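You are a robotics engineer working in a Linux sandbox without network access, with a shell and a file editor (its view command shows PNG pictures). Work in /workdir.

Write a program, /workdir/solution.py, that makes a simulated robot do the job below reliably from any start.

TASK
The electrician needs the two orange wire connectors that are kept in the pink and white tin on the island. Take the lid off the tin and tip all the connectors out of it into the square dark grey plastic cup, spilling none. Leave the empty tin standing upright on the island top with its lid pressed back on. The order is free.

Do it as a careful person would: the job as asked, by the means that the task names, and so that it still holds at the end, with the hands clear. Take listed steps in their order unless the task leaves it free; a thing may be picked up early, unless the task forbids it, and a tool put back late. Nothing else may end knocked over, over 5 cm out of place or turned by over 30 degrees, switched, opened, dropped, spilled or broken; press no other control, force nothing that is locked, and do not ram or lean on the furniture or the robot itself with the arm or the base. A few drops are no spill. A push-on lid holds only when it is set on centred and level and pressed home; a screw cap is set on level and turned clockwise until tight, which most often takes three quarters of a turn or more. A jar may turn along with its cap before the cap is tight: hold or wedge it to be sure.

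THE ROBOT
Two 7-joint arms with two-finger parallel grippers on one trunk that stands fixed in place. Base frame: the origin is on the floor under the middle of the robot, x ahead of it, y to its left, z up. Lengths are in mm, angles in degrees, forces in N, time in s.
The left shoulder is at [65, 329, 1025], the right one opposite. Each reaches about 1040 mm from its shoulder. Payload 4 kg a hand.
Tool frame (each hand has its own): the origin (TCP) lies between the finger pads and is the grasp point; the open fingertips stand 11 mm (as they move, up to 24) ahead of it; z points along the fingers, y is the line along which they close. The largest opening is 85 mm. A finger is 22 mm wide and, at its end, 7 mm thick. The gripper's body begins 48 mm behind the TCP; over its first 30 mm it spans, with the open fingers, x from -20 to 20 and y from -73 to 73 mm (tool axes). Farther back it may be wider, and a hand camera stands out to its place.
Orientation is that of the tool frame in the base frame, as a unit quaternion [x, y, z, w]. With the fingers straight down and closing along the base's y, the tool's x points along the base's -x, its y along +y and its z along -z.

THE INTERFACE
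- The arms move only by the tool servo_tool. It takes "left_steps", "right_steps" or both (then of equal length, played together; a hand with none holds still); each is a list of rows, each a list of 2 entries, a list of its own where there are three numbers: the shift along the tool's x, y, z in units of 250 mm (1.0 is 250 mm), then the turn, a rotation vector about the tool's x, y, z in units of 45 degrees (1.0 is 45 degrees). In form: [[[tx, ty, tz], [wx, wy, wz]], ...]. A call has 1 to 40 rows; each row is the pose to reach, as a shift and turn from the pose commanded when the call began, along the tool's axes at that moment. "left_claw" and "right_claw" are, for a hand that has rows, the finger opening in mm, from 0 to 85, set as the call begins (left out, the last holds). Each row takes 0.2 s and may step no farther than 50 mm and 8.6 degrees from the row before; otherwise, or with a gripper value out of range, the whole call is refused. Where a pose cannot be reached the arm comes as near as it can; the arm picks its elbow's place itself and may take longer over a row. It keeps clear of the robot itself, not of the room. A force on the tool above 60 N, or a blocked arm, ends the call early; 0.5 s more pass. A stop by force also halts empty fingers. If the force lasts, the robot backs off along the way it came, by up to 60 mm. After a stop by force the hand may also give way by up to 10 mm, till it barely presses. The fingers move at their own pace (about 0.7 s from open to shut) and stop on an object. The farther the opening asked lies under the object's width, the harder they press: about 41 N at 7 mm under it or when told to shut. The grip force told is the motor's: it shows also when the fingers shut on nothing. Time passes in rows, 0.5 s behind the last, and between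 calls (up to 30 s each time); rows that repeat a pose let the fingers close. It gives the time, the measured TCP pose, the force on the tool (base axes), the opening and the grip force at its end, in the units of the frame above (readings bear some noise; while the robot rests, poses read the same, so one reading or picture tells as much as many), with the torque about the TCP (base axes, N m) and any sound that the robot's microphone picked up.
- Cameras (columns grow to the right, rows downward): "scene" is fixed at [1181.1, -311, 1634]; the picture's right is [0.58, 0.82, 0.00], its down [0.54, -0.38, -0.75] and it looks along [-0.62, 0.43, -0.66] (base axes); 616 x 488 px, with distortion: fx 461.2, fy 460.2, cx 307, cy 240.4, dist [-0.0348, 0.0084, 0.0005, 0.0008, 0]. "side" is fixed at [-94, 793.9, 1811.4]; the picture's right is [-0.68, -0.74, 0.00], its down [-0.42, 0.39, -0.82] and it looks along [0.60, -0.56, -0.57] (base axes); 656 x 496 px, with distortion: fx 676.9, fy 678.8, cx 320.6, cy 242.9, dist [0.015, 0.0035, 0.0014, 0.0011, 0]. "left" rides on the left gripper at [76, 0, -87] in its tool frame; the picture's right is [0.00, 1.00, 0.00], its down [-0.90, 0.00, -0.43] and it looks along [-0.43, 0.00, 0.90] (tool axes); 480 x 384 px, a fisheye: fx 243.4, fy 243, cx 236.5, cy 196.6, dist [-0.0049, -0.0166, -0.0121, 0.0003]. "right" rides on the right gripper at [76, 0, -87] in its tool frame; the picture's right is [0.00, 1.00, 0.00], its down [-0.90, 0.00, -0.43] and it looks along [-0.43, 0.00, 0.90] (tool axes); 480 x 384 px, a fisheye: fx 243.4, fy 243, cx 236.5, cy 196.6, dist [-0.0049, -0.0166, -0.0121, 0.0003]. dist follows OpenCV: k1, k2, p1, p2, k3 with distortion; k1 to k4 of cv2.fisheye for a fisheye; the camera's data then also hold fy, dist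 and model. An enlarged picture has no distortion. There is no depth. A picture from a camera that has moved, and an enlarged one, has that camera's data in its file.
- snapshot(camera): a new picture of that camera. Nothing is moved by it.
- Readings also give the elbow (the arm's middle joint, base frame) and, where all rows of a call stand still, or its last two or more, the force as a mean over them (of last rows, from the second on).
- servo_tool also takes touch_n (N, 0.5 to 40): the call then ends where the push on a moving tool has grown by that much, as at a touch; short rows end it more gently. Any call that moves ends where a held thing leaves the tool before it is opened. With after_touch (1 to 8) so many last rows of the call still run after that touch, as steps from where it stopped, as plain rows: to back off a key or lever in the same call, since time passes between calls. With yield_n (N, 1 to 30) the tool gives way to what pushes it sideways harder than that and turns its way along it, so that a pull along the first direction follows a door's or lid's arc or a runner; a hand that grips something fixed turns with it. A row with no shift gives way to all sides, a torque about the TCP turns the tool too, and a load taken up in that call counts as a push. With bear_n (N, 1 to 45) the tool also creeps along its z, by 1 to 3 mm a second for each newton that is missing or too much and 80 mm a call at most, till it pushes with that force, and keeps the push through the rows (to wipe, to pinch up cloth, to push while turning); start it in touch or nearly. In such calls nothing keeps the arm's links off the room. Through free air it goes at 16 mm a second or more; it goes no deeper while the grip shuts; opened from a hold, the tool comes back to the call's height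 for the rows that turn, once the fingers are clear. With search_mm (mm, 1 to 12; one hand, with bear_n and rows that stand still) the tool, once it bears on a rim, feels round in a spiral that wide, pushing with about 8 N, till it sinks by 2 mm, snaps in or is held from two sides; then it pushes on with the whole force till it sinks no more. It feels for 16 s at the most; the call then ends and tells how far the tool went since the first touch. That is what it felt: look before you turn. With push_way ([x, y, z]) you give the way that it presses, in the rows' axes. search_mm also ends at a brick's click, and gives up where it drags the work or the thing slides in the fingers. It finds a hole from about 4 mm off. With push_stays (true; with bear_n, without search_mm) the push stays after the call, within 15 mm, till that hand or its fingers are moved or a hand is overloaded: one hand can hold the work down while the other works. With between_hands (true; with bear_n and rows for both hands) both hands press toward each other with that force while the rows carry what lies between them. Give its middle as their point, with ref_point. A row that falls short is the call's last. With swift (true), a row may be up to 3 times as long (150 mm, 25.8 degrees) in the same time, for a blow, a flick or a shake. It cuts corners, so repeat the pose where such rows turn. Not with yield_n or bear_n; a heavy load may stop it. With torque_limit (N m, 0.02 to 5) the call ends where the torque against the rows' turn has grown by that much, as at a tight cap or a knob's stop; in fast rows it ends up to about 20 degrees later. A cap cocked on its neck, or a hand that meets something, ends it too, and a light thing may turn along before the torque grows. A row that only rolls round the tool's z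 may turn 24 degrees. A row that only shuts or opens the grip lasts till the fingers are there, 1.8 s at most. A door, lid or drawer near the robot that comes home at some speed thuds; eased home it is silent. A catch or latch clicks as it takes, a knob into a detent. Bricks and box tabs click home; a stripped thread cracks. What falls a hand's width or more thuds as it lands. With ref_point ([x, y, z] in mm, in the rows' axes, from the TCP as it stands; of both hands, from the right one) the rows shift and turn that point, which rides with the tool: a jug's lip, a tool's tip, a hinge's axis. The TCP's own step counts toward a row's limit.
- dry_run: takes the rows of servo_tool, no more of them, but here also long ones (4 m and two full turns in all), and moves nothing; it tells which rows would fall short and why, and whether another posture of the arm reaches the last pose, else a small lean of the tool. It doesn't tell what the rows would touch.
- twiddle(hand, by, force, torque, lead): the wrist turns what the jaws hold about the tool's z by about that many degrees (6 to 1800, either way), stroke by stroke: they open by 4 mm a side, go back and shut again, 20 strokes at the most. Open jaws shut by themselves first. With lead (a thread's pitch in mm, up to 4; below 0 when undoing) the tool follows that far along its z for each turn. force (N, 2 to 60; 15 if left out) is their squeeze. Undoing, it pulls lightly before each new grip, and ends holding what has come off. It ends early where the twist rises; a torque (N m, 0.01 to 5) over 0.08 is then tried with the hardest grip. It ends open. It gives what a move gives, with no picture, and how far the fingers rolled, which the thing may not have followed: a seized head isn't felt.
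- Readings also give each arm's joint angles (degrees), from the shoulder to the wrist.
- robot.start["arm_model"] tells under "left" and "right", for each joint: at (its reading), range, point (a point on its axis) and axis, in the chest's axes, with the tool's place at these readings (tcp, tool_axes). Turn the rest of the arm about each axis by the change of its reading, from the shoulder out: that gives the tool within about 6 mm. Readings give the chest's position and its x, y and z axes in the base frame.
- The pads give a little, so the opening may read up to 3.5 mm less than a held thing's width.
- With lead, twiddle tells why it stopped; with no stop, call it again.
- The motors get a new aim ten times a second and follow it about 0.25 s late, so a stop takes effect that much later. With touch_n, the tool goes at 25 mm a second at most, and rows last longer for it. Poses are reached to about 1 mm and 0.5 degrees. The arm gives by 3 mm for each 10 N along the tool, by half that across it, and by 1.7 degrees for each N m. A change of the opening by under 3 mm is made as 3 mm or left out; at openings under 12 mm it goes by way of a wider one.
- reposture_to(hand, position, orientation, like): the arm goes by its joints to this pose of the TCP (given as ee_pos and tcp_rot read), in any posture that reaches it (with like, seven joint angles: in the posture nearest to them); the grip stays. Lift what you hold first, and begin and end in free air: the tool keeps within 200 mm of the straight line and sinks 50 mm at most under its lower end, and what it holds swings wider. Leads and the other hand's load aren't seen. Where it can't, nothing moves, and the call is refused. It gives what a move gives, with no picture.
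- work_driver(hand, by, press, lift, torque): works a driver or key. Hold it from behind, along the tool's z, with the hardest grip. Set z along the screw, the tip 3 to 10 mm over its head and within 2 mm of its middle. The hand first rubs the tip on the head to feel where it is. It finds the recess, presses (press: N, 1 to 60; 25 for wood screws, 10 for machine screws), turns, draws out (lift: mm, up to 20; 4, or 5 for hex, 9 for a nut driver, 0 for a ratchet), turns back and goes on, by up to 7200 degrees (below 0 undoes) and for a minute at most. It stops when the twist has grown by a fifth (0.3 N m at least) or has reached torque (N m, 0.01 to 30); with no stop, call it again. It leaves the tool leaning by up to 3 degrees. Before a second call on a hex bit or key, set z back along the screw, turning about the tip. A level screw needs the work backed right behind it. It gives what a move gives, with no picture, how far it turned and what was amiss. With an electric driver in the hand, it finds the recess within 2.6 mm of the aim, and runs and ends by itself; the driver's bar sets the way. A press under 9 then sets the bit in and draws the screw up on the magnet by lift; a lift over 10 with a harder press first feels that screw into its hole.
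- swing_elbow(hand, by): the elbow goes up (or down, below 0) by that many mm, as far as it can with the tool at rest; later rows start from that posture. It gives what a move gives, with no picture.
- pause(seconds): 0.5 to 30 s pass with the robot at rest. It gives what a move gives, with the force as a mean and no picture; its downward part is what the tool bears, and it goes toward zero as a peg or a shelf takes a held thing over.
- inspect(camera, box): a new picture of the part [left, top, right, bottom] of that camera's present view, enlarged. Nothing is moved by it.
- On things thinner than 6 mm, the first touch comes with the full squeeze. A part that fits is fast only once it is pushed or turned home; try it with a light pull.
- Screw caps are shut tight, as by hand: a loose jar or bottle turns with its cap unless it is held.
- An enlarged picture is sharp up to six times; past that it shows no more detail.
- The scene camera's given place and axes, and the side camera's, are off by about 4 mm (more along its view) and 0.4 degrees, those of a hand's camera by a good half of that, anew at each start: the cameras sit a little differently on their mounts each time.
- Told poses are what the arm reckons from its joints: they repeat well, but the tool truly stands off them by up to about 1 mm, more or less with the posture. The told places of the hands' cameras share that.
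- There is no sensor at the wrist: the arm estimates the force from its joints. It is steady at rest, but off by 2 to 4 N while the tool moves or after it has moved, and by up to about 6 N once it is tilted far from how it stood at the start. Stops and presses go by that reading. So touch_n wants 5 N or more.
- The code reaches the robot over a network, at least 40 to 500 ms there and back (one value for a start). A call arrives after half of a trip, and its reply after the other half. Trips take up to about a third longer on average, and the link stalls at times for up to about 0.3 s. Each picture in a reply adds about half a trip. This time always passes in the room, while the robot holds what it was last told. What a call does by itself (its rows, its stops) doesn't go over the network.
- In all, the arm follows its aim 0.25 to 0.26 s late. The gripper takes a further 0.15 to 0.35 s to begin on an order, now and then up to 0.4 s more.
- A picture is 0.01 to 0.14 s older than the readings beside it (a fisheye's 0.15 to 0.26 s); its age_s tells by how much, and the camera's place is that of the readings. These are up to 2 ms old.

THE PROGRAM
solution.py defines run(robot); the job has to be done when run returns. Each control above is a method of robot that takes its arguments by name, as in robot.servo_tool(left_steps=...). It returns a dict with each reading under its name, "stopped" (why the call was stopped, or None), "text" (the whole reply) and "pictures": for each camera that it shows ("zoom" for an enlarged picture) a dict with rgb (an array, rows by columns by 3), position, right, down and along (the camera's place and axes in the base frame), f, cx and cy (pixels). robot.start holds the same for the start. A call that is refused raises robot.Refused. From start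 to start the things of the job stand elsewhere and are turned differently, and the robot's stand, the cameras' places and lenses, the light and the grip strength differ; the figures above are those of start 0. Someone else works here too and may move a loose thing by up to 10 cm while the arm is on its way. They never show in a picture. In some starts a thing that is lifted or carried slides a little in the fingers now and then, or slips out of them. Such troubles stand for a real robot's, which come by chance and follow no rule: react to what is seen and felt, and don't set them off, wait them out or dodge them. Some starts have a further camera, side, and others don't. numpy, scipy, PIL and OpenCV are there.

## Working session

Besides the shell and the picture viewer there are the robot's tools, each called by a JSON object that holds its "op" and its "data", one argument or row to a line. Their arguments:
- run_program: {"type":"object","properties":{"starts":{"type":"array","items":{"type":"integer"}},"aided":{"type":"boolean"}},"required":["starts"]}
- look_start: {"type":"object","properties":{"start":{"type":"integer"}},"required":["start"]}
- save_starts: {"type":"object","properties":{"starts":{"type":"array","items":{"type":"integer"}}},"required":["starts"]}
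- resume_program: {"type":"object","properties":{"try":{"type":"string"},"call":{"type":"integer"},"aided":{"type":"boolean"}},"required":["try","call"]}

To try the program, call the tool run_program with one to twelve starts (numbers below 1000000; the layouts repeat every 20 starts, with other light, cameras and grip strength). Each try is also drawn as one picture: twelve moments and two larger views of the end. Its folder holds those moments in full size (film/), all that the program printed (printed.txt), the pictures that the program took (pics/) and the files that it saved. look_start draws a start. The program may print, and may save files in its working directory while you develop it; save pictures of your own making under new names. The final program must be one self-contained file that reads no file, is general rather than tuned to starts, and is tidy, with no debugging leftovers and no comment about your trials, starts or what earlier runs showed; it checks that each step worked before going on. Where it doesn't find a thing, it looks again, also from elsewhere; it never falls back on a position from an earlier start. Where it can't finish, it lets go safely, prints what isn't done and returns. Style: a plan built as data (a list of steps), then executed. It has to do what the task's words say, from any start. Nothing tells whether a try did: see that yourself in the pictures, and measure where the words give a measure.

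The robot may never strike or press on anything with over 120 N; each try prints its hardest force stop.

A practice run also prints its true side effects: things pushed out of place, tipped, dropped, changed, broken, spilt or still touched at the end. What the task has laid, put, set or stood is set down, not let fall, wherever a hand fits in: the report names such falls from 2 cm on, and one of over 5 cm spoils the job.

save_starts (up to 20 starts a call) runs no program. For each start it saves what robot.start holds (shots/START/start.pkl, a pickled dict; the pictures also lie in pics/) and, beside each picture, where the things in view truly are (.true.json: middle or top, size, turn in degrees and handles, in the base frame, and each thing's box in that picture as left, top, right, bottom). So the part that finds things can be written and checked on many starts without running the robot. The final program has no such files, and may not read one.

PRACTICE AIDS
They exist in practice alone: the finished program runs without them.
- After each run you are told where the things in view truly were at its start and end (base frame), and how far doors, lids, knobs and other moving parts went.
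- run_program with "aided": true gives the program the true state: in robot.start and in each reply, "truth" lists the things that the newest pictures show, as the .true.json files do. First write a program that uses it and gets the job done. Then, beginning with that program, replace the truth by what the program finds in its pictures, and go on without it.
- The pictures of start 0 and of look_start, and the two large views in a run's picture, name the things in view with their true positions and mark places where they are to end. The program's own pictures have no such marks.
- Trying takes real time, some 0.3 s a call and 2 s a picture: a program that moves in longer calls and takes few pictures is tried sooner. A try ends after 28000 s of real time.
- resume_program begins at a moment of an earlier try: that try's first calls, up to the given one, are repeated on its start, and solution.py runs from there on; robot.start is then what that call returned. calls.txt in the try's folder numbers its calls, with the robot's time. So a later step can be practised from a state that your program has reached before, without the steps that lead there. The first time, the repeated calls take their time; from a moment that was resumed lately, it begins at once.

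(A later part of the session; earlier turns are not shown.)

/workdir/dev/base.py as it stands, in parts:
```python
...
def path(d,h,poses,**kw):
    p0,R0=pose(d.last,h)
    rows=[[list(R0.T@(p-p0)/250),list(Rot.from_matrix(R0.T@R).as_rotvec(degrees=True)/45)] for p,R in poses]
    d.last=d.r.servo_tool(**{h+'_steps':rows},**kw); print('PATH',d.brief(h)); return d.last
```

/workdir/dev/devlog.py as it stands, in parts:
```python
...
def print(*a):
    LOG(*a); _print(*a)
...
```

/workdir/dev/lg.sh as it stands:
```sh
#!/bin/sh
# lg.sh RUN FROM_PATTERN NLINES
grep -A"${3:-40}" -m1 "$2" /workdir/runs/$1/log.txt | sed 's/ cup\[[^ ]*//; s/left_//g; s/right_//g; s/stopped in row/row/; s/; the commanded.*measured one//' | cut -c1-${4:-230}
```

{"op": "run_program", "data": {
  "starts": [160,161,162,164,165,167,168,169,170],
  "aided": true
}}

```text
start 160: the program ran to its end; ended at 270 s after 161 calls; force stops 0; side effects: none; picture: runs/019_start160/film.png
truly, at the start (base frame, mm): tea tin middle [581.0, 210.0, 946.0], turned 90.0 degrees; parts cup middle [719.0, 301.0, 932.0], turned 9.0 degrees; island top top [1000.0, 0.0, 890.0], turned 90.0 degrees; lid middle [581.0, 210.0, 997.0], turned 90.0 degrees; fitting list middle [575.0, -95.0, 893.0], its own corners [[662.0, 58.0, 893.0], [448.0, 28.0, 893.0], [487.0, -248.0, 893.0], [701.0, -218.0, 893.0]], 100% lying open; clipboard middle [577.0, -113.0, 896.0], turned -172.0 degrees; first clipboard clip middle [597.0, -254.0, 908.0], turned to -0.0 degrees (shut 0.0, open 30.0)
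truly, at the end (base frame, mm): tea tin middle [583.0, 212.0, 946.0], turned 90.0 degrees; parts cup middle [718.0, 301.0, 932.0], turned 9.0 degrees; wire connector middle [688.0, 323.0, 900.0], turned -21.0 degrees; wire connector middle [741.0, 304.0, 906.0], turned -114.0 degrees; island top top [1000.0, 0.0, 890.0], turned 90.0 degrees; lid middle [583.0, 212.0, 997.0], turned 90.0 degrees; glue bottle middle [688.0, 428.0, 982.0], turned 55.0 degrees; first clipboard clip middle [597.0, -254.0, 908.0], turned to -0.0 degrees (shut 0.0, open 30.0); clipboard middle [577.0, -113.0, 896.0], turned -172.0 degrees; fitting list middle [575.0, -95.0, 893.0], its own corners [[662.0, 58.0, 893.0], [448.0, 28.0, 893.0], [487.0, -248.0, 893.0], [701.0, -218.0, 893.0]], 100% lying open; tape measure middle [793.0, 439.0, 929.0], turned 80.0 degrees; island pan unit upper drawer middle [648.0, 273.0, 775.0], slid to 0.0 (shut 0.0, open 454.0)
truly, parts that move: first clipboard clip turns from 0 (shut) to 30 (open) degrees: -0 at the start, -0 to -0 on the way, -0 at the end; red tape measure hook slides from 0 (shut) to 75 (open) mm: -0 at the start, -0 to -0 on the way, -0 at the end; island pan unit upper drawer slides from 0 (shut) to 454 (open) mm: 0 at the start, 0 to 0 on the way, 0 at the end; yellow tape measure hook slides from 0 (shut) to 75 (open) mm: -0 at the start, -0 to -0 on the way, -0 at the end; island pan unit centre drawer slides from 0 (shut) to 454 (open) mm: 0 at the start, 0 to 0 on the way, 0 at the end; island linen unit upper drawer slides from 0 (shut) to 454 (open) mm: 0 at the start, 0 to 0 on the way, 0 at the end
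Could not tip the connectors into the cup: stopped in row 7 (left hand): the held thing left the tool; the commanded pose is now the measured one
Done: the connectors are in the cup and the empty tin stands shut.

start 161: the program ran to its end; ended at 225 s after 132 calls; force stops 0; side effects: none; picture: runs/019_start161/film.png
truly, at the start (base frame, mm): tea tin middle [630.0, 202.0, 946.0], turned 90.0 degrees; parts cup middle [814.0, 169.0, 932.0], turned 46.0 degrees; island top top [1000.0, -50.0, 890.0], turned 90.0 degrees; lid middle [630.0, 202.0, 997.0], turned 90.0 degrees; fitting list middle [575.0, -145.0, 893.0], its own corners [[662.0, 8.0, 893.0], [448.0, -22.0, 893.0], [487.0, -298.0, 893.0], [701.0, -268.0, 893.0]], 100% lying open; clipboard middle [577.0, -163.0, 896.0], turned -172.0 degrees
truly, at the end (base frame, mm): tea tin middle [630.0, 204.0, 946.0], turned 91.0 degrees; parts cup middle [814.0, 169.0, 932.0], turned 46.0 degrees; wire connector middle [779.0, 161.0, 906.0], turned -36.0 degrees; wire connector middle [797.0, 187.0, 900.0], turned 65.0 degrees; island top top [1000.0, -50.0, 890.0], turned 90.0 degrees; lid middle [630.0, 204.0, 998.0], turned 90.0 degrees; glue bottle middle [688.0, 378.0, 982.0], turned 55.0 degrees; first clipboard clip middle [597.0, -304.0, 908.0], turned to -0.0 degrees (shut 0.0, open 30.0); clipboard middle [577.0, -163.0, 896.0], turned -172.0 degrees; fitting list middle [575.0, -145.0, 893.0], its own corners [[662.0, 8.0, 893.0], [448.0, -22.0, 893.0], [487.0, -298.0, 893.0], [701.0, -268.0, 893.0]], 100% lying open; tape measure middle [793.0, 389.0, 929.0], turned 80.0 degrees; island pan unit upper drawer middle [648.0, 223.0, 775.0], slid to 0.0 (shut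 0.0, open 454.0)
truly, parts that move: first clipboard clip turns from 0 (shut) to 30 (open) degrees: -0 at the start, -0 to -0 on the way, -0 at the end; island pan unit upper drawer slides from 0 (shut) to 454 (open) mm: 0 at the start, 0 to 0 on the way, 0 at the end; yellow tape measure hook slides from 0 (shut) to 75 (open) mm: -0 at the start, -0 to -0 on the way, -0 at the end; island pan unit centre drawer slides from 0 (shut) to 454 (open) mm: 0 at the start, 0 to 0 on the way, 0 at the end; island linen unit upper drawer slides from 0 (shut) to 454 (open) mm: 0 at the start, 0 to 0 on the way, 0 at the end; red tape measure hook slides from 0 (shut) to 75 (open) mm: -0 at the start, -0 to -0 on the way, -0 at the end
Done: the connectors are in the cup and the empty tin stands shut.

start 162: the program ran to its end; ended at 268 s after 137 calls; force stops 0; side effects: none; picture: runs/019_start162/film.png
truly, at the start (base frame, mm): tea tin middle [572.0, 160.0, 946.0], turned 90.0 degrees; parts cup middle [804.0, 39.0, 932.0], turned 48.0 degrees; island top top [1000.0, -50.0, 890.0], turned 90.0 degrees; lid middle [572.0, 160.0, 997.0], turned 90.0 degrees; fitting list middle [575.0, -145.0, 893.0], its own corners [[662.0, 8.0, 893.0], [448.0, -22.0, 893.0], [487.0, -298.0, 893.0], [701.0, -268.0, 893.0]], 100% lying open; clipboard middle [577.0, -163.0, 896.0], turned -172.0 degrees; first clipboard clip middle [597.0, -304.0, 908.0], turned to -0.0 degrees (shut 0.0, open 30.0)
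truly, at the end (base frame, mm): tea tin middle [572.0, 160.0, 946.0], turned 91.0 degrees; parts cup middle [804.0, 39.0, 932.0], turned 48.0 degrees; wire connector middle [768.0, 42.0, 900.0], turned -88.0 degrees; island top top [1000.0, -50.0, 890.0], turned 90.0 degrees; lid middle [572.0, 160.0, 998.0], turned 90.0 degrees; glue bottle middle [688.0, 378.0, 982.0], turned 55.0 degrees; first clipboard clip middle [597.0, -304.0, 908.0], turned to -0.0 degrees (shut 0.0, open 30.0); clipboard middle [577.0, -163.0, 896.0], turned -172.0 degrees; fitting list middle [575.0, -145.0, 893.0], its own corners [[662.0, 8.0, 893.0], [448.0, -22.0, 893.0], [487.0, -298.0, 893.0], [701.0, -268.0, 893.0]], 100% lying open; tape measure middle [793.0, 389.0, 929.0], turned 80.0 degrees; island pan unit upper drawer middle [648.0, 223.0, 775.0], slid to 0.0 (shut 0.0, open 454.0)
truly, parts that move: first clipboard clip turns from 0 (shut) to 30 (open) degrees: -0 at the start, -0 to -0 on the way, -0 at the end; red tape measure hook slides from 0 (shut) to 75 (open) mm: -0 at the start, -0 to -0 on the way, -0 at the end; island pan unit upper drawer slides from 0 (shut) to 454 (open) mm: 0 at the start, 0 to 0 on the way, 0 at the end; island pan unit centre drawer slides from 0 (shut) to 454 (open) mm: 0 at the start, 0 to 0 on the way, 0 at the end; island linen unit upper drawer slides from 0 (shut) to 454 (open) mm: 0 at the start, 0 to 0 on the way, 0 at the end; yellow tape measure hook slides from 0 (shut) to 75 (open) mm: -0 at the start, -0 to -0 on the way, -0 at the end
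Done: the connectors are in the cup and the empty tin stands shut.

start 164: the program ran to its end; ended at 295 s after 133 calls; force stops 0; side effects: none; picture: runs/019_start164/film.png
truly, at the start (base frame, mm): tea tin middle [554.0, 160.0, 946.0], turned 90.0 degrees; parts cup middle [816.0, 142.0, 932.0], turned 107.0 degrees; island top top [1000.0, -50.0, 890.0], turned 90.0 degrees; lid middle [554.0, 160.0, 997.0], turned 90.0 degrees; fitting list middle [575.0, -145.0, 893.0], its own corners [[662.0, 8.0, 893.0], [448.0, -22.0, 893.0], [487.0, -298.0, 893.0], [701.0, -268.0, 893.0]], 100% lying open; clipboard middle [577.0, -163.0, 896.0], turned -172.0 degrees
truly, at the end (base frame, mm): tea tin middle [555.0, 158.0, 946.0], turned 90.0 degrees; parts cup middle [816.0, 142.0, 932.0], turned 107.0 degrees; wire connector middle [788.0, 168.0, 906.0], turned -100.0 degrees; wire connector middle [816.0, 139.0, 900.0], turned -19.0 degrees; island top top [1000.0, -50.0, 890.0], turned 90.0 degrees; lid middle [555.0, 158.0, 997.0], turned 90.0 degrees; glue bottle middle [688.0, 378.0, 982.0], turned 55.0 degrees; first clipboard clip middle [597.0, -304.0, 908.0], turned to -0.0 degrees (shut 0.0, open 30.0); clipboard middle [577.0, -163.0, 896.0], turned -172.0 degrees; fitting list middle [575.0, -145.0, 893.0], its own corners [[662.0, 8.0, 893.0], [448.0, -22.0, 893.0], [487.0, -298.0, 893.0], [701.0, -268.0, 893.0]], 100% lying open; tape measure middle [793.0, 389.0, 929.0], turned 80.0 degrees; island pan unit upper drawer middle [648.0, 223.0, 775.0], slid to 0.0 (shut 0.0, open 454.0)
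truly, parts that move: first clipboard clip turns from 0 (shut) to 30 (open) degrees: -0 at the start, -0 to -0 on the way, -0 at the end; island pan unit upper drawer slides from 0 (shut) to 454 (open) mm: 0 at the start, 0 to 0 on the way, 0 at the end; island pan unit centre drawer slides from 0 (shut) to 454 (open) mm: 0 at the start, 0 to 0 on the way, 0 at the end; island linen unit upper drawer slides from 0 (shut) to 454 (open) mm: 0 at the start, 0 to 0 on the way, 0 at the end; yellow tape measure hook slides from 0 (shut) to 75 (open) mm: -0 at the start, -0 to -0 on the way, -0 at the end; red tape measure hook slides from 0 (shut) to 75 (open) mm: -0 at the start, -0 to -0 on the way, -0 at the end
Done: the connectors are in the cup and the empty tin stands shut.

start 165: the program ran to its end; ended at 228 s after 139 calls; force stops 0; side effects: none; picture: runs/019_start165/film.png
truly, at the start (base frame, mm): tea tin middle [630.0, 302.0, 946.0], turned 90.0 degrees; parts cup middle [780.0, 180.0, 932.0], turned -141.0 degrees; island top top [1000.0, 0.0, 890.0], turned 90.0 degrees; lid middle [630.0, 302.0, 997.0], turned 90.0 degrees; fitting list middle [575.0, -95.0, 893.0], its own corners [[662.0, 58.0, 893.0], [448.0, 28.0, 893.0], [487.0, -248.0, 893.0], [701.0, -218.0, 893.0]], 100% lying open; clipboard middle [577.0, -113.0, 896.0], turned -172.0 degrees; first clipboard clip middle [597.0, -254.0, 908.0], turned to -0.0 degrees (shut 0.0, open 30.0)
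truly, at the end (base frame, mm): tea tin middle [629.0, 303.0, 946.0], turned 91.0 degrees; parts cup middle [780.0, 180.0, 932.0], turned -141.0 degrees; wire connector middle [785.0, 193.0, 900.0], turned -130.0 degrees; wire connector middle [779.0, 149.0, 900.0], turned 64.0 degrees; island top top [1000.0, 0.0, 890.0], turned 90.0 degrees; lid middle [629.0, 303.0, 997.0], turned 91.0 degrees; glue bottle middle [688.0, 428.0, 982.0], turned 55.0 degrees; first clipboard clip middle [597.0, -254.0, 908.0], turned to -0.0 degrees (shut 0.0, open 30.0); tape measure middle [793.0, 439.0, 929.0], turned 80.0 degrees; clipboard middle [577.0, -113.0, 896.0], turned -172.0 degrees; fitting list middle [575.0, -95.0, 893.0], its own corners [[662.0, 58.0, 893.0], [448.0, 28.0, 893.0], [487.0, -248.0, 893.0], [701.0, -218.0, 893.0]], 100% lying open; red tape measure hook middle [797.0, 460.0, 901.0], slid to -0.0 (shut 0.0, open 75.0); island pan unit upper drawer middle [648.0, 273.0, 775.0], slid to 0.0 (shut 0.0, open 454.0)
truly, parts that move: first clipboard clip turns from 0 (shut) to 30 (open) degrees: -0 at the start, -0 to -0 on the way, -0 at the end; red tape measure hook slides from 0 (shut) to 75 (open) mm: -0 at the start, -0 to -0 on the way, -0 at the end; island pan unit upper drawer slides from 0 (shut) to 454 (open) mm: 0 at the start, 0 to 0 on the way, 0 at the end; island pan unit centre drawer slides from 0 (shut) to 454 (open) mm: 0 at the start, 0 to 0 on the way, 0 at the end; island linen unit upper drawer slides from 0 (shut) to 454 (open) mm: 0 at the start, 0 to 0 on the way, 0 at the end
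Done: the connectors are in the cup and the empty tin stands shut.

start 167: the program ran to its end; ended at 252 s after 145 calls; force stops 0; side effects: none; picture: runs/019_start167/film.png
truly, at the start (base frame, mm): tea tin middle [573.0, -277.0, 946.0], turned 45.0 degrees; parts cup middle [723.0, -514.0, 932.0], turned -8.0 degrees; island top top [742.0, -743.0, 890.0], turned 45.0 degrees; fitting list middle [375.0, -509.0, 893.0], its own corners [[545.0, -463.0, 893.0], [372.0, -333.0, 893.0], [204.0, -555.0, 893.0], [377.0, -685.0, 893.0]], 100% lying open; clipboard middle [364.0, -523.0, 896.0], turned 143.0 degrees; lid middle [573.0, -277.0, 997.0], turned 45.0 degrees; first clipboard clip middle [278.0, -637.0, 908.0], turned to -0.0 degrees (shut 0.0, open 30.0)
truly, at the end (base frame, mm): tea tin middle [573.0, -278.0, 946.0], turned 45.0 degrees; parts cup middle [723.0, -514.0, 932.0], turned -8.0 degrees; wire connector middle [740.0, -528.0, 900.0], turned -143.0 degrees; wire connector middle [740.0, -501.0, 900.0], turned -149.0 degrees; island top top [742.0, -743.0, 890.0], turned 45.0 degrees; lid middle [573.0, -278.0, 997.0], turned 45.0 degrees; glue bottle middle [824.0, -220.0, 982.0], turned 10.0 degrees; fitting list middle [375.0, -509.0, 893.0], its own corners [[545.0, -463.0, 893.0], [372.0, -333.0, 893.0], [204.0, -555.0, 893.0], [377.0, -685.0, 893.0]], 100% lying open; clipboard middle [364.0, -523.0, 896.0], turned 143.0 degrees
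truly, parts that move: first clipboard clip turns from 0 (shut) to 30 (open) degrees: -0 at the start, -0 to -0 on the way, -0 at the end; red tape measure hook slides from 0 (shut) to 75 (open) mm: -0 at the start, -0 to -0 on the way, -0 at the end; island pan unit upper drawer slides from 0 (shut) to 454 (open) mm: 0 at the start, 0 to 0 on the way, 0 at the end; island pan unit centre drawer slides from 0 (shut) to 454 (open) mm: 0 at the start, 0 to 0 on the way, 0 at the end; yellow tape measure hook slides from 0 (shut) to 75 (open) mm: -0 at the start, -0 to -0 on the way, -0 at the end
Done: the connectors are in the cup and the empty tin stands shut.

start 168: the program ran to its end; ended at 259 s after 138 calls; force stops 0; side effects: none; picture: runs/019_start168/film.png
truly, at the start (base frame, mm): tea tin middle [579.0, 210.0, 946.0], turned 90.0 degrees; parts cup middle [742.0, 154.0, 932.0], turned -112.0 degrees; island top top [1000.0, 0.0, 890.0], turned 90.0 degrees; lid middle [579.0, 210.0, 997.0], turned 90.0 degrees; fitting list middle [575.0, -95.0, 893.0], its own corners [[662.0, 58.0, 893.0], [448.0, 28.0, 893.0], [487.0, -248.0, 893.0], [701.0, -218.0, 893.0]], 100% lying open; clipboard middle [577.0, -113.0, 896.0], turned -172.0 degrees; first clipboard clip middle [597.0, -254.0, 908.0], turned to -0.0 degrees (shut 0.0, open 30.0)
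truly, at the end (base frame, mm): tea tin middle [578.0, 210.0, 946.0], turned 91.0 degrees; parts cup middle [742.0, 154.0, 932.0], turned -112.0 degrees; island top top [1000.0, 0.0, 890.0], turned 90.0 degrees; lid middle [578.0, 210.0, 997.0], turned 90.0 degrees; glue bottle middle [688.0, 428.0, 982.0], turned 55.0 degrees; first clipboard clip middle [597.0, -254.0, 908.0], turned to -0.0 degrees (shut 0.0, open 30.0); clipboard middle [577.0, -113.0, 896.0], turned -172.0 degrees; fitting list middle [575.0, -95.0, 893.0], its own corners [[662.0, 58.0, 893.0], [448.0, 28.0, 893.0], [487.0, -248.0, 893.0], [701.0, -218.0, 893.0]], 100% lying open; tape measure middle [793.0, 439.0, 929.0], turned 80.0 degrees; island pan unit upper drawer middle [648.0, 273.0, 775.0], slid to 0.0 (shut 0.0, open 454.0)
truly, parts that move: first clipboard clip turns from 0 (shut) to 30 (open) degrees: -0 at the start, -0 to -0 on the way, -0 at the end; red tape measure hook slides from 0 (shut) to 75 (open) mm: -0 at the start, -0 to -0 on the way, -0 at the end; island pan unit upper drawer slides from 0 (shut) to 454 (open) mm: 0 at the start, 0 to 0 on the way, 0 at the end; yellow tape measure hook slides from 0 (shut) to 75 (open) mm: -0 at the start, -0 to -0 on the way, -0 at the end; island pan unit centre drawer slides from 0 (shut) to 454 (open) mm: 0 at the start, 0 to 0 on the way, 0 at the end; island linen unit upper drawer slides from 0 (shut) to 454 (open) mm: 0 at the start, 0 to 0 on the way, 0 at the end
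Done: the connectors are in the cup and the empty tin stands shut.

start 169: the program ran to its end; ended at 302 s after 140 calls; force stops 0; side effects: none; picture: runs/019_start169/film.png
truly, at the start (base frame, mm): tea tin middle [593.0, 160.0, 946.0], turned 90.0 degrees; parts cup middle [840.0, 34.0, 932.0], turned -19.0 degrees; island top top [1000.0, -50.0, 890.0], turned 90.0 degrees; lid middle [593.0, 160.0, 997.0], turned 90.0 degrees; fitting list middle [575.0, -145.0, 893.0], its own corners [[662.0, 8.0, 893.0], [448.0, -22.0, 893.0], [487.0, -298.0, 893.0], [701.0, -268.0, 893.0]], 100% lying open; clipboard middle [577.0, -163.0, 896.0], turned -172.0 degrees; first clipboard clip middle [597.0, -304.0, 908.0], turned to -0.0 degrees (shut 0.0, open 30.0)
truly, at the end (base frame, mm): tea tin middle [593.0, 161.0, 946.0], turned 91.0 degrees; parts cup middle [840.0, 34.0, 932.0], turned -18.0 degrees; wire connector middle [832.0, 50.0, 900.0], turned 79.0 degrees; island top top [1000.0, -50.0, 890.0], turned 90.0 degrees; lid middle [593.0, 161.0, 997.0], turned 91.0 degrees; glue bottle middle [688.0, 378.0, 982.0], turned 55.0 degrees; first clipboard clip middle [597.0, -304.0, 908.0], turned to -0.0 degrees (shut 0.0, open 30.0); clipboard middle [577.0, -163.0, 896.0], turned -172.0 degrees; fitting list middle [575.0, -145.0, 893.0], its own corners [[662.0, 8.0, 893.0], [448.0, -22.0, 893.0], [487.0, -298.0, 893.0], [701.0, -268.0, 893.0]], 100% lying open; tape measure middle [793.0, 389.0, 929.0], turned 80.0 degrees; island pan unit upper drawer middle [648.0, 223.0, 775.0], slid to 0.0 (shut 0.0, open 454.0)
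truly, parts that move: first clipboard clip turns from 0 (shut) to 30 (open) degrees: -0 at the start, -0 to -0 on the way, -0 at the end; red tape measure hook slides from 0 (shut) to 75 (open) mm: -0 at the start, -0 to -0 on the way, -0 at the end; island pan unit upper drawer slides from 0 (shut) to 454 (open) mm: 0 at the start, 0 to 0 on the way, 0 at the end; yellow tape measure hook slides from 0 (shut) to 75 (open) mm: -0 at the start, -0 to -0 on the way, -0 at the end; island pan unit centre drawer slides from 0 (shut) to 454 (open) mm: 0 at the start, 0 to 0 on the way, 0 at the end
Done: the connectors are in the cup and the empty tin stands shut.

start 170: the program ran to its end; ended at 312 s after 175 calls; force stops 0; side effects: none; picture: runs/019_start170/film.png
truly, at the start (base frame, mm): tea tin middle [565.0, 160.0, 946.0], turned 90.0 degrees; parts cup middle [722.0, 237.0, 932.0], turned 46.0 degrees; island top top [1000.0, -50.0, 890.0], turned 90.0 degrees; lid middle [565.0, 160.0, 997.0], turned 90.0 degrees; fitting list middle [575.0, -145.0, 893.0], its own corners [[662.0, 8.0, 893.0], [448.0, -22.0, 893.0], [487.0, -298.0, 893.0], [701.0, -268.0, 893.0]], 100% lying open; clipboard middle [577.0, -163.0, 896.0], turned -172.0 degrees
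truly, at the end (base frame, mm): tea tin middle [566.0, 161.0, 946.0], turned 90.0 degrees; parts cup middle [722.0, 237.0, 932.0], turned 46.0 degrees; wire connector middle [731.0, 269.0, 900.0], turned -86.0 degrees; wire connector middle [719.0, 234.0, 900.0], turned 22.0 degrees; island top top [1000.0, -50.0, 890.0], turned 90.0 degrees; lid middle [566.0, 158.0, 1004.0], turned 90.0 degrees; first clipboard clip middle [597.0, -304.0, 908.0], turned to -0.0 degrees (shut 0.0, open 30.0); glue bottle middle [688.0, 377.0, 982.0], turned 55.0 degrees; clipboard middle [577.0, -163.0, 896.0], turned -172.0 degrees; fitting list middle [575.0, -145.0, 893.0], its own corners [[662.0, 8.0, 893.0], [448.0, -22.0, 893.0], [487.0, -298.0, 893.0], [701.0, -268.0, 893.0]], 100% lying open; tape measure middle [793.0, 389.0, 929.0], turned 80.0 degrees
truly, parts that move: first clipboard clip turns from 0 (shut) to 30 (open) degrees: -0 at the start, -0 to -0 on the way, -0 at the end; red tape measure hook slides from 0 (shut) to 75 (open) mm: -0 at the start, -0 to -0 on the way, -0 at the end; island pan unit upper drawer slides from 0 (shut) to 454 (open) mm: 0 at the start, 0 to 0 on the way, 0 at the end; island pan unit centre drawer slides from 0 (shut) to 454 (open) mm: 0 at the start, 0 to 0 on the way, 0 at the end
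Could not press the lid home: the shut tin is not where it was
Could not press the lid home: the shut tin is not where it was
Could not press the lid home: the shut tin is not where it was
Could not press the lid home: the shut tin is not where it was
Could not press the lid home: the shut tin is not where it was
Could not press the lid home: the shut tin is not where it was
Could not press the lid home: the shut tin is not where it was
Could not press the lid home: the shut tin is not where it was
Not done: find the tin and its lid; press the lid home
```

```bash
cd /workdir; python dev/summ.py 019; grep "NEAR" runs/019*/log.txt | grep -v "cup 2[0-9]"; dev/lg.sh 019_start170 "STEP take_lid" 50 260
```

```text
019_start160 | q sh97 cu65 op95 li100 | pad -2.4 | cost ste-1.3 lay4.5 pou6.6 pou6.8 tak1.6 | rep0 | none0 | or 0.0,0.0475 | slides op[5,0,2]
      pull_:pop empty_t@1041.2!: the held thing left the tool; the comman **the held thing left the tool; the commanded pose i empty:thud set_lid@1001.7 press:snap
019_start161 | q sh98 cu70 op83 li100 | pad 1.45 | cost ste-1.4 lay4.7 pou0.0 tak2.8 | rep0 | none0 | or 0.0,0.0122 | slides 
      pull_:pop set_lid@1002.2 press:snap
019_start162 | q sh97 cu75 op95 li100 | pad 1.83 | cost ste-1.3 lay2.6 pou0.0 tak0.4 | rep0 | none0 | or 0.0,0.055 | slides 
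      pull_:pop empty:thud set_lid@1001.9 press:snap
019_start164 | q sh90 cu70 op98 li100 | pad -0.44 | cost ste-1.0 lay3.0 pou0.0 tak0.3 | rep1 | none0 | or 0.0,0.0371 | slides op[1,1,7]
      pull_:pop empty:thud set_lid@1001.7 press:snap
019_start165 | q sh97 cu77 op93 li98 | pad -1.75 | cost ste15.6 lay5.0 pou1.0 tak3.3 | rep0 | none0 | or 0.0,0.0431 | slides 
      pull_:pop empty:thud set_lid@1002.4 press:snap
019_start167 | q sh97 cu73 op97 li100 | pad -1.06 | cost ste-1.1 lay2.1 pou0.0 tak0.8 | rep1 | none0 | or 0.0,0.086 | slides 
      pull_:pop empty:thud,thud set_lid@1001.3 press:snap
019_start168 | q sh98 cu72 op98 li98 | pad 0.14 | cost ste0.3 lay3.1 pou0.1 tak0.7 | rep0 | none0 | or 0.0,0.0471 | slides 
      pull_:pop empty:thud set_lid@1001.9 press:snap
019_start169 | q sh97 cu67 op77 li100 | pad -0.45 | cost ste-1.3 lay2.7 pou0.4 tak0.9 | rep0 | none0 | or 0.0,0.0631 | slides 
      pull_:pop empty:thud set_lid@1002.0 press:snap
019_start170 | q sh75 cu73 op90 li100 | pad 1.19 | cost ste-1.3 lay2.1 pou4.4 tak0.5 | rep0 | none8 | or 0.0,0.064 | slides op[10,0,2]
      pull_:pop set_lid@1007.7 **the shut tin is not where it was **the shut tin is not where it was **the shut tin is not where it was **the shut tin is not where it was **the shut tin is not where it was **the shut tin is not where it was **the shut tin is not where it was **the shut tin is not where it was **find the tin and its lid; press the lid home
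runs/019_start165/log.txt:   NEAR parts cup 11 in steady_tin
runs/019_start165/log.txt:   NEAR parts cup 11 in steady_tin
runs/019_start165/log.txt:   NEAR parts cup 11 in release_tin
runs/019_start165/log.txt:   NEAR parts cup 13 in release_tin
STEP take_lid cpu=19
   take_lid cost 0.5 of 8 cpu=19
  #102 211.6 ser l  p=[534.4,368.2,1050.5] F=[0.2,-0.8,0.9] M=[-0.07,0.05,0.14] w=85.3 q=[20,26,39,77,-16,82,-71]   | tin[566,161,946]y90t0 tor[731,269,900]y-86t98 tor[719,234,900]y22t98 lid[535,368,899]y90t0
  #103 213.1 swi l {'by': 250} p=[534.7,368.0,1051.0] F=[-0.1,-0.2,0.9] M=[-0.13,0.06,0.0] w=85.3 q=[13,24,28,77,-11,82,-75]   | tin[566,161,946]y90t0 tor[731,269,900]y-86t98 tor[719,234,900]y22t98 lid[535,368,899]y90t0
   rec20 locate lid: [535.1,367.4,891.9] y-0.2 q=1.00 moved=[0.1,-0.8] err=[0.1,-0.6] -0.2
  #106 215.9 ser l  p=[535.1,367.8,955.8] F=[2.1,0.5,0.2] M=[-0.13,0.22,-0.03] w=85.3 q=[13,28,27,89,-14,66,-73]   | tin[566,161,946]y90t0 lid[535,368,899]y90t0
   rec21 locate lid: [535.0,367.7,891.6] y89.8 q=1.00 moved=[-0.0,0.4] err=[0.0,-0.3] -0.2
  #109 218.2 ser l  p=[535.1,367.5,926.4] F=[0.7,0.5,0.6] M=[-0.14,0.13,0.07] w=85.3 q=[12,30,26,92,-15,61,-72]   | tin[566,161,946]y90t0 lid[535,368,899]y90t0
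  #110 221.1 ser l {'touch_n': 8} p=[535.2,367.8,901.2] F=[0.5,-0.3,1.0] M=[-0.01,0.11,0.12] w=85.3 q=[12,32,26,94,-16,58,-71]   | tin[566,161,946]y90t0 lid[535,368,899]y90t0
  #111 223.3 ser l {'claw': 72.0} p=[535.2,367.6,902.6] F=[0.2,-0.6,2.9] M=[-0.02,0.16,0.09] w=81.6 q=[12,32,26,94,-16,58,-71]   | tin[566,161,946]y90t0 lid[535,368,899]y90t0
   rec22 in_hand lid: change=[0.6,0.6,1.4] [0.1,0.3,0.0] tool_in_thing=[-0.8,-0.7,11.2]
  #113 226.8 ser l  p=[534.7,367.5,1049.6] F=[1.5,0.7,-1.0] M=[-0.15,0.25,-0.08] w=81.6 q=[13,24,28,77,-11,81,-76]   | tin[566,161,946]y90t0 lid[534,368,1046]y90t0
   rec23 in_hand lid: change=[-0.5,0.0,-0.3] [0.0,0.1,-0.0] tool_in_thing=[-0.3,-0.8,11.4]
  #115 230.8 ser l  p=[565.5,84.4,1050.7] F=[0.6,1.0,-1.1] M=[-0.37,0.1,-0.05] w=81.6 q=[36,37,23,55,-13,90,-107]   | tin[566,161,946]y90t0 lid[565,85,1047]y90t0
STEP set_lid_on cpu=20
  #116 232.0 ser l  p=[566.2,84.0,1051.2] F=[0.2,1.2,-1.4] M=[-0.42,0.1,0.04] w=81.6 q=[36,37,23,55,-13,90,-107]   | tin[566,161,946]y90t0 lid[566,84,1048]y90t0
   rec24 in_hand lid: change=[0.4,-0.2,0.7] [0.0,-1.0,-0.0] tool_in_thing=[-0.5,-0.5,10.7]
   rec25 locate open tin: [565.7,160.1,891.7] y179.7 q=1.00 moved=[-0.9,0.1] err=[-0.3,-0.9] -0.3
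  #119 235.3 ser l  p=[566.3,160.0,1027.0] F=[-0.4,-0.6,0.3] M=[0.05,-0.07,0.07] w=81.6 q=[31,32,23,68,-13,82,-99]   | tin[566,161,946]y90t0 tor[731,269,900]y-86t98 tor[719,234,900]y22t98 lid[566,160,1023]y89t1
  #120 238.9 ser l {'touch_n': 6.0} p=[566.5,158.9,1007.7] F=[0.0,-0.8,3.2] M=[0.05,0.14,0.06] w=81.6 q=[31,33,23,70,-13,79,-98] row 14 (left hand): the force on the tool changed by as much as was asked; the commanded pose now l  | tin[566,161,946]y90t0 tor[73
  #121 241.4 ser l {'claw': 85.0} p=[566.5,158.9,1007.8] F=[-0.2,-0.7,1.8] M=[0.0,0.06,0.07] w=85.3 q=[31,33,23,70,-13,79,-98]   | tin[566,161,946]y90t0 tor[731,269,900]y-86t98 tor[719,234,900]y22t98 lid[566,158,1004]y90t13
  #122 243.8 ser l  p=[566.8,159.4,1062.6] F=[0.3,0.4,-0.7] M=[-0.14,0.06,0.13] w=85.3 q=[30,32,23,62,-12,88,-99]   | tin[566,161,946]y90t0 tor[731,269,900]y-86t98 tor[719,234,900]y22t98 lid[566,158,1004]y90t13
STEP press_lid cpu=20
   press_lid cost 0.1 of 4 cpu=20
   rec26 locate shut tin: NONE
Could not press the lid home: the shut tin is not where it was
STEP put_back cpu=20
STEP lower_in_place cpu=20
STEP clear_worker cpu=20
  #125 247.2 ser l  p=[541.0,174.9,1205.9] F=[-0.1,-0.4,-0.5] M=[-0.28,0.02,0.05] w=85.3 q=[30,16,23,62,-13,88,-99]   | tin[566,161,946]y90t0 tor[731,269,900]y-86t98 tor[719,234,900]y22t98 lid[566,158,1004]y90t13
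STEP clear_helper cpu=20
STEP take_stock cpu=20
  #126 248.4 swi l {'by': 250} p=[541.1,174.9,1205.8] F=[-0.1,-0.4,-0.3] M=[-0.31,0.01,0.08] w=85.3 q=[30,16,23,62,-13,88,-99]   | tin[566,161,946]y90t0 tor[731,269,900]y-86t98 tor[719,234,900]y22t98 lid[566,158,1004]y90t13
  #127 253.0 ser l  p=[526.0,174.3,1102.5] F=[0.6,0.0,-0.5] M=[-0.29,0.12,0.0] w=85.3 q=[23,10,6,88,-2,62,2]   | tin[566,161,946]y90t0 tor[731,269,900]y-86t98 tor[719,234,900]y22t98 lid[566,158,1004]y90t13
   rec27 locate shut tin: [566.5,158.0,898.0] y-0.4 q=0.85 moved=[0.9,-2.1] err=[0.5,0.0] -0.4
STEP press_lid cpu=21
   press_lid cost 0.1 of 4 cpu=21
  #130 256.6 ser l  p=[567.1,157.5,1053.4] F=[0.7,1.1,0.7] M=[-0.17,0.09,0.06] w=85.3 q=[24,32,10,62,-5,87,-15]   | tin[566,161,946]y90t0 tor[731,269,900]y-86t98 tor[719,234,900]y22t98 lid[566,158,1004]y90t13
   rec28 locate shut tin: NONE
Could not press the lid home: the shut tin is not where it was
STEP put_back cpu=21
STEP lower_in_place cpu=21
STEP clear_worker cpu=21
  #133 259.8 ser l  p=[534.7,172.2,1217.8] F=[-0.3,0.3,0.2] M=[-0.22,0.07,-0.04] w=85.3 q=[23,14,9,62,-5,86,-15]   | tin[566,161,946]y90t0 tor[731,269,900]y-86t98 tor[719,234,900]y22t98 lid[566,158,1004]y90t13
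STEP clear_helper cpu=21
STEP take_stock cpu=21
  #134 261.7 ser l  p=[527.4,171.6,1101.1] F=[1.1,-0.6,0.1] M=[-0.17,0.28,0.06] w=85.3 q=[22,10,5,88,-2,62,2]   | tin[566,161,946]y90t0 tor[731,269,900]y-86t98 tor[719,234,900]y22t98 lid[566,158,1004]y90t13
   rec29 locate shut tin: [566.5,158.1,897.7] y-90.4 q=0.87 moved=[-0.0,0.1] err=[0.5,0.1] -0.4
STEP press_lid cpu=21
   press_lid cost 0.1 of 4 cpu=22
  #137 265.2 ser l  p=[566.0,157.6,1053.9] F=[0.8,0.4,1.5] M=[-0.06,0.03,0.14] w=85.3 q=[25,32,12,62,-6,87,-14]   | tin[566,161,946]y90t0 tor[731,269,900]y-86t98 tor[719,234,900]y22t98 lid[566,158,1004]y90t13
```

```bash
cd /workdir; cat > dev/seat.py <<'E'
import glob,re,pickle,sys,numpy as np
sys.path.insert(0,'.')
for d in sorted(glob.glob('runs/0*/log.txt')):
    L=open(d).read().split('\n'); step=None; prev=None; loc=None; inh=None
    for l in L:
        if l.startswith('STEP'): step=l.split()[1]
        if step=='set_lid_on':
            if 'locate open tin' in l: loc=l
            if 'in_hand' in l: inh=l
            if 'touch_n' in l:
                p=re.search(r' p=\[([^\]]*)\]',l).group(1); M=re.search(r' M=\[([^\]]*)\]',l).group(1)
                g=lambda s,n:(re.search(n+r'(\[[^ ]*)',s) or [0,''])[1]
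                M0=re.search(r' M=\[([^\]]*)\]',prev).group(1)
                dM=np.array(eval(M))-np.array(eval(M0))
                print(d[5:17],p,'dM',np.round(dM,2),'tin',g(l,' tin'),'lid',g(prev,' lid'),g(l,' lid'),'err',loc.split('err=')[-1] if loc else '', inh.split('thing=')[-1] if inh else '')
            if ' ser ' in l: prev=l
E
python dev/seat.py
```

```text
008_start21/ 632.2,201.7,1001.9 dM [-0.24  0.07  0.1 ] tin [632,201,946]y89t0 lid [632,202,1019]y89t0 [632,202,998]y88t0 err  
008_start27/ 573.4,-276.0,1002.3 dM [-0.12 -0.32  0.08] tin [574,-276,946]y45t0 lid [574,-276,1019]y45t0 [574,-276,998]y45t0 err  
009_start20/ 583.1,210.5,1015.4 dM [-0.05 -0.24  0.06] tin [582,211,946]y91t0 lid [583,211,1018]y91t0 [583,211,1012]y91t0 err  
009_start25/ 633.2,303.6,1003.1 dM [ 0.21 -0.02 -0.01] tin [632,303,946]y90t0 lid [633,303,1020]y90t0 [632,303,998]y90t0 err  
009_start33/ 682.9,209.7,1002.0 dM [-0.01  0.05  0.01] tin [683,211,946]y90t0 lid [682,210,1019]y90t0 [683,210,998]y90t0 err  
009_start36/ 631.8,228.0,1001.3 dM [ 0.   -0.11  0.02] tin [632,227,946]y90t0 lid [631,227,1019]y90t0 [632,227,998]y90t0 err  
009_start38/ 588.5,160.2,1008.0 dM [0.16 0.01 0.1 ] tin [588,161,946]y90t0 lid [588,160,1019]y90t0 [588,161,998]y90t0 err  
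009_start43/ 634.7,282.5,1001.7 dM [0.03 0.06 0.  ] tin [634,283,946]y90t0 lid [635,283,1018]y90t0 [635,283,998]y90t0 err  
011_start100 584.0,211.6,1001.8 dM [0.24 0.13 0.09] tin [583,211,946]y90t0 lid [584,210,1021]y90t1 [584,211,999]y90t1 err [0.3,1.2] -0.1 [-1.1,-0.6,11.4]
011_start101 630.3,202.0,1001.5 dM [ 0.01 -0.11  0.04] tin [630,204,946]y91t0 lid [629,204,1023]y90t0 [631,204,998]y90t0 err [-0.3,-2.0] -0.7 [0.2,0.1,13.1]
011_start105 630.8,327.0,1015.3 dM [-0.02  0.41  0.26] tin [630,303,946]y91t0 lid [630,326,1037]y90t2 [631,325,1012]y90t2 err [0.5,1.8] -0.7 [22.9,-0.3,27.4]
011_start107 574.6,-279.7,1001.5 dM [ 0.24 -0.16 -0.07] tin [573,-277,946]y45t0 lid [573,-277,1018]y45t0 [573,-277,998]y45t0 err [1.1,-3.3] -0.2 [-0.1,0.3,7.8]
012_start100 584.3,212.2,1001.5 dM [ 0.04 -0.31 -0.03] tin [584,211,946]y90t0 lid [583,211,1025]y89t0 [584,211,998]y90t0 err [-0.7,1.3] -0.7 [-0.6,-0.7,11.2]
012_start101 629.4,202.4,1001.5 dM [0.08 0.06 0.06] tin [630,204,946]y90t0 lid [630,204,1027]y90t0 [630,204,998]y90t0 err [-1.1,-2.2] -0.3 [-0.6,0.6,13.0]
012_start105 630.4,305.7,1002.2 dM [0.08 0.44 0.07] tin [630,303,946]y91t0 lid [631,304,1025]y91t1 [630,303,999]y91t1 err [1.1,2.3] -0.4 [0.7,0.8,12.3]
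012_start109 593.1,159.1,1001.9 dM [-0.12  0.03 -0.01] tin [593,161,946]y91t0 lid [593,162,1026]y91t1 [593,161,999]y91t0 err [0.5,-1.9] -0.2 [-0.1,-1.0,14.0]
012_start112 633.2,109.6,1002.1 dM [-0.09  0.13  0.06] tin [633,109,946]y89t0 lid [634,109,1021]y89t0 [633,109,998]y89t0 err [0.1,0.1] 0.4 [0.1,0.1,7.9]
012_start116 629.7,226.8,1002.2 dM [ 0.12 -0.19  0.07] tin [630,227,946]y91t0 lid [630,228,1020]y91t0 [630,227,998]y91t0 err [-1.0,0.5] -0.1 [0.1,-1.1,7.4]
013_start122 572.5,161.4,1001.9 dM [-0.13 -0.21  0.02] tin [572,161,946]y90t0 lid [572,161,1028]y90t0 [573,161,998]y90t0 err [-0.5,0.0] -0.1 [-0.4,0.7,14.9]
013_start124 553.0,156.4,1007.5 dM [-0.16 -0.06  0.05] tin [553,160,946]y90t0 lid [553,161,1025]y90t0 [553,160,998]y90t0 err [0.1,-3.5] -0.2 [-0.4,-0.6,17.8]
013_start126 630.1,282.0,1002.4 dM [-0.44  0.    0.09] tin [631,277,946]y89t0 lid [631,277,1021]y89t0 [631,277,999]y89t1 err [-0.0,5.3] 0.1 [-0.6,0.6,9.0]
013_start128 580.1,214.0,1001.9 dM [0.05 0.45 0.22] tin [580,212,946]y90t0 lid [579,212,1029]y89t0 [580,212,998]y90t0 err [0.6,1.6] -0.6 [0.2,0.9,16.3]
013_start130 565.8,160.4,1001.9 dM [-0.07 -0.08  0.01] tin [566,161,946]y90t0 lid [566,161,1025]y90t0 [566,161,998]y90t0 err [-0.1,-1.1] -0.1 [-0.3,-0.2,12.6]
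013_start131 632.6,110.8,1002.0 dM [ 0.03 -0.02 -0.17] tin [631,111,946]y89t0 lid [631,111,1027]y89t0 [631,111,998]y89t0 err [0.8,-0.2] 0.2 [-0.3,0.2,14.2]
013_start133 685.3,211.1,1001.2 dM [-0.04  0.16  0.18] tin [685,211,946]y89t0 lid [684,210,1025]y89t1 [684,211,999]y89t1 err [0.8,0.1] 0.1 [-0.5,-0.4,11.4]
013_start134 633.6,110.4,1002.3 dM [0.36 0.09 0.11] tin [632,109,946]y90t0 lid [631,110,1024]y90t0 [632,110,998]y90t0 err [2.2,1.8] 0.5 [-0.8,-0.6,11.2]
013_start135 607.4,155.3,1001.1 dM [0.26 0.32 0.06] tin [606,152,946]y72t0 lid [606,152,1026]y72t0 [606,152,999]y72t1 err [2.2,4.8] -0.5 [-0.7,0.4,11.8]
013_start137 632.0,204.4,1001.9 dM [0.12 0.1  0.  ] tin [632,204,946]y90t0 lid [632,204,1024]y90t0 [632,204,998]y89t0 err [-0.3,0.4] -0.4 [-0.2,-0.1,11.5]
013_start139 584.2,213.2,1001.7 dM [-0.15 -0.25 -0.02] tin [584,212,946]y89t0 lid [583,212,1022]y89t0 [584,211,998]y89t0 err [-0.8,1.7] -0.1 [-0.5,-0.7,9.3]
014_start127 516.7,-293.1,1002.5 dM [ 0.17 -0.1  -0.02] tin [517,-293,946]y27t0 lid [518,-293,1026]y27t1 [517,-293,999]y27t0 err [0.8,0.4] 0.5 [-0.9,0.8,14.7]
014_start128 621.5,258.7,1001.8 dM [0.04 0.05 0.  ] tin [621,258,946]y71t0 lid [620,258,1029]y71t0 [621,258,998]y71t0 err [0.9,1.3] -0.4 [-0.7,0.7,16.2]
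015_start122 571.1,159.3,1001.6 dM [-0.04  0.04  0.28] tin [571,159,946]y91t0 lid [572,159,1027]y91t0 [571,159,998]y91t0 err [0.1,0.0] -0.0 [-0.4,-0.0,14.4]
015_start139 630.5,266.9,1001.8 dM [0.15 0.07 0.02] tin [629,265,946]y58t0 lid [629,264,1021]y57t0 [629,265,998]y57t0 err [0.9,2.0] -1.0 [-0.2,-0.5,9.3]
016_start141 632.7,201.5,1002.1 dM [-0.07 -0.09  0.03] tin [633,199,946]y-1t0 lid [633,200,1028]y88t0 [633,199,998]y88t0 err [-0.3,2.4] -0.6 [-0.2,-0.5,16.4]
016_start142 571.0,164.5,1001.9 dM [-0.03 -0.14  0.08] tin [571,162,946]y-89t0 lid [570,163,1022]y90t0 [571,162,998]y90t0 err [0.2,1.3] -0.5 [-1.0,-0.3,9.4]
016_start143 657.0,287.7,1014.8 dM [-0.05  0.18 -0.14] tin [658,288,946]y80t0 lid [658,289,1022]y80t0 [657,289,1011]y80t0 err [-1.4,-0.3] -0.7 [0.5,0.5,9.9]
016_start143 657.7,286.2,1002.4 dM [-0.04  0.13  0.02] tin [658,288,946]y80t0 lid [657,288,1023]y80t0 [658,288,999]y80t0 err [-1.7,-1.0] 0.2 [0.4,0.5,9.8]
016_start147 571.2,-276.3,1004.3 dM [-0.36  0.34 -0.02] tin [571,-276,946]y134t0 lid [571,-277,1024]y44t0 [571,-276,998]y44t0 err [-1.6,-1.2] -0.1 [0.1,2.0,14.1]
016_start155 586.0,158.7,1002.4 dM [-0.18 -0.16  0.01] tin [586,160,946]y91t0 lid [586,160,1029]y90t0 [586,159,998]y91t0 err [0.6,-1.1] -0.2 [-0.0,-0.7,16.3]
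018_start163 630.8,282.8,1001.9 dM [-0.17 -0.06  0.05] tin [631,283,946]y90t0 lid [631,283,1027]y89t0 [631,282,998]y90t0 err [-0.4,0.8] -0.1 [-0.9,-0.2,13.8]
018_start166 627.6,278.4,1008.7 dM [0.35 0.15 0.03] tin [628,278,946]y91t0 lid [628,278,1019]y91t1 [628,278,998]y91t0 err [-1.7,0.7] -0.4 [0.0,-1.4,13.3]
019_start160 581.3,216.1,1001.7 dM [0.16 0.05 0.  ] tin [582,212,946]y90t0 lid [582,212,1024]y90t0 [582,213,998]y90t0 err [-0.6,3.2] 0.2 [0.0,1.0,10.1]
019_start161 629.7,204.9,1002.2 dM [0.34 0.1  0.01] tin [630,204,946]y91t0 lid [629,204,1021]y90t0 [630,204,998]y90t0 err [-1.3,0.9] -0.6 [0.0,-0.7,9.2]
019_start162 571.1,158.9,1001.9 dM [0.14 0.14 0.1 ] tin [572,160,946]y91t0 lid [571,160,1029]y90t0 [571,160,998]y90t0 err [-1.4,-0.5] -0.8 [-0.3,-0.6,16.0]
019_start164 562.1,158.2,1001.7 dM [-0.05 -0.1   0.08] tin [555,159,946]y90t0 lid [555,158,1022]y90t0 [555,158,998]y90t0 err [6.5,-0.6] 0.2 [0.2,-0.1,9.0]
019_start165 629.0,303.1,1002.4 dM [-0.04  0.17  0.09] tin [629,303,946]y91t0 lid [629,303,1024]y91t0 [629,303,998]y91t0 err [-0.1,0.2] -0.0 [0.2,-0.3,11.9]
019_start167 571.8,-276.8,1001.3 dM [-0.13 -0.04 -0.21] tin [573,-278,946]y45t0 lid [572,-278,1027]y44t0 [572,-278,998]y45t0 err [-2.0,-0.0] -0.7 [-0.7,0.9,14.6]
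019_start168 577.3,210.1,1001.9 dM [ 0.07  0.08 -0.04] tin [578,210,946]y91t0 lid [577,210,1025]y90t0 [578,210,999]y90t0 err [-2.0,-0.2] -0.7 [0.2,-1.0,11.6]
019_start169 592.8,162.1,1002.0 dM [-0.13 -0.24  0.09] tin [592,161,946]y91t0 lid [593,161,1028]y91t0 [593,161,998]y91t0 err [1.2,0.5] 0.2 [-0.5,-0.2,15.0]
019_start170 566.5,158.9,1007.7 dM [ 0.    0.21 -0.01] tin [566,161,946]y90t0 lid [566,160,1023]y89t1 [567,158,1004]y90t12 err [-0.3,-0.9] -0.3 [-0.5,-0.5,10.7]
```

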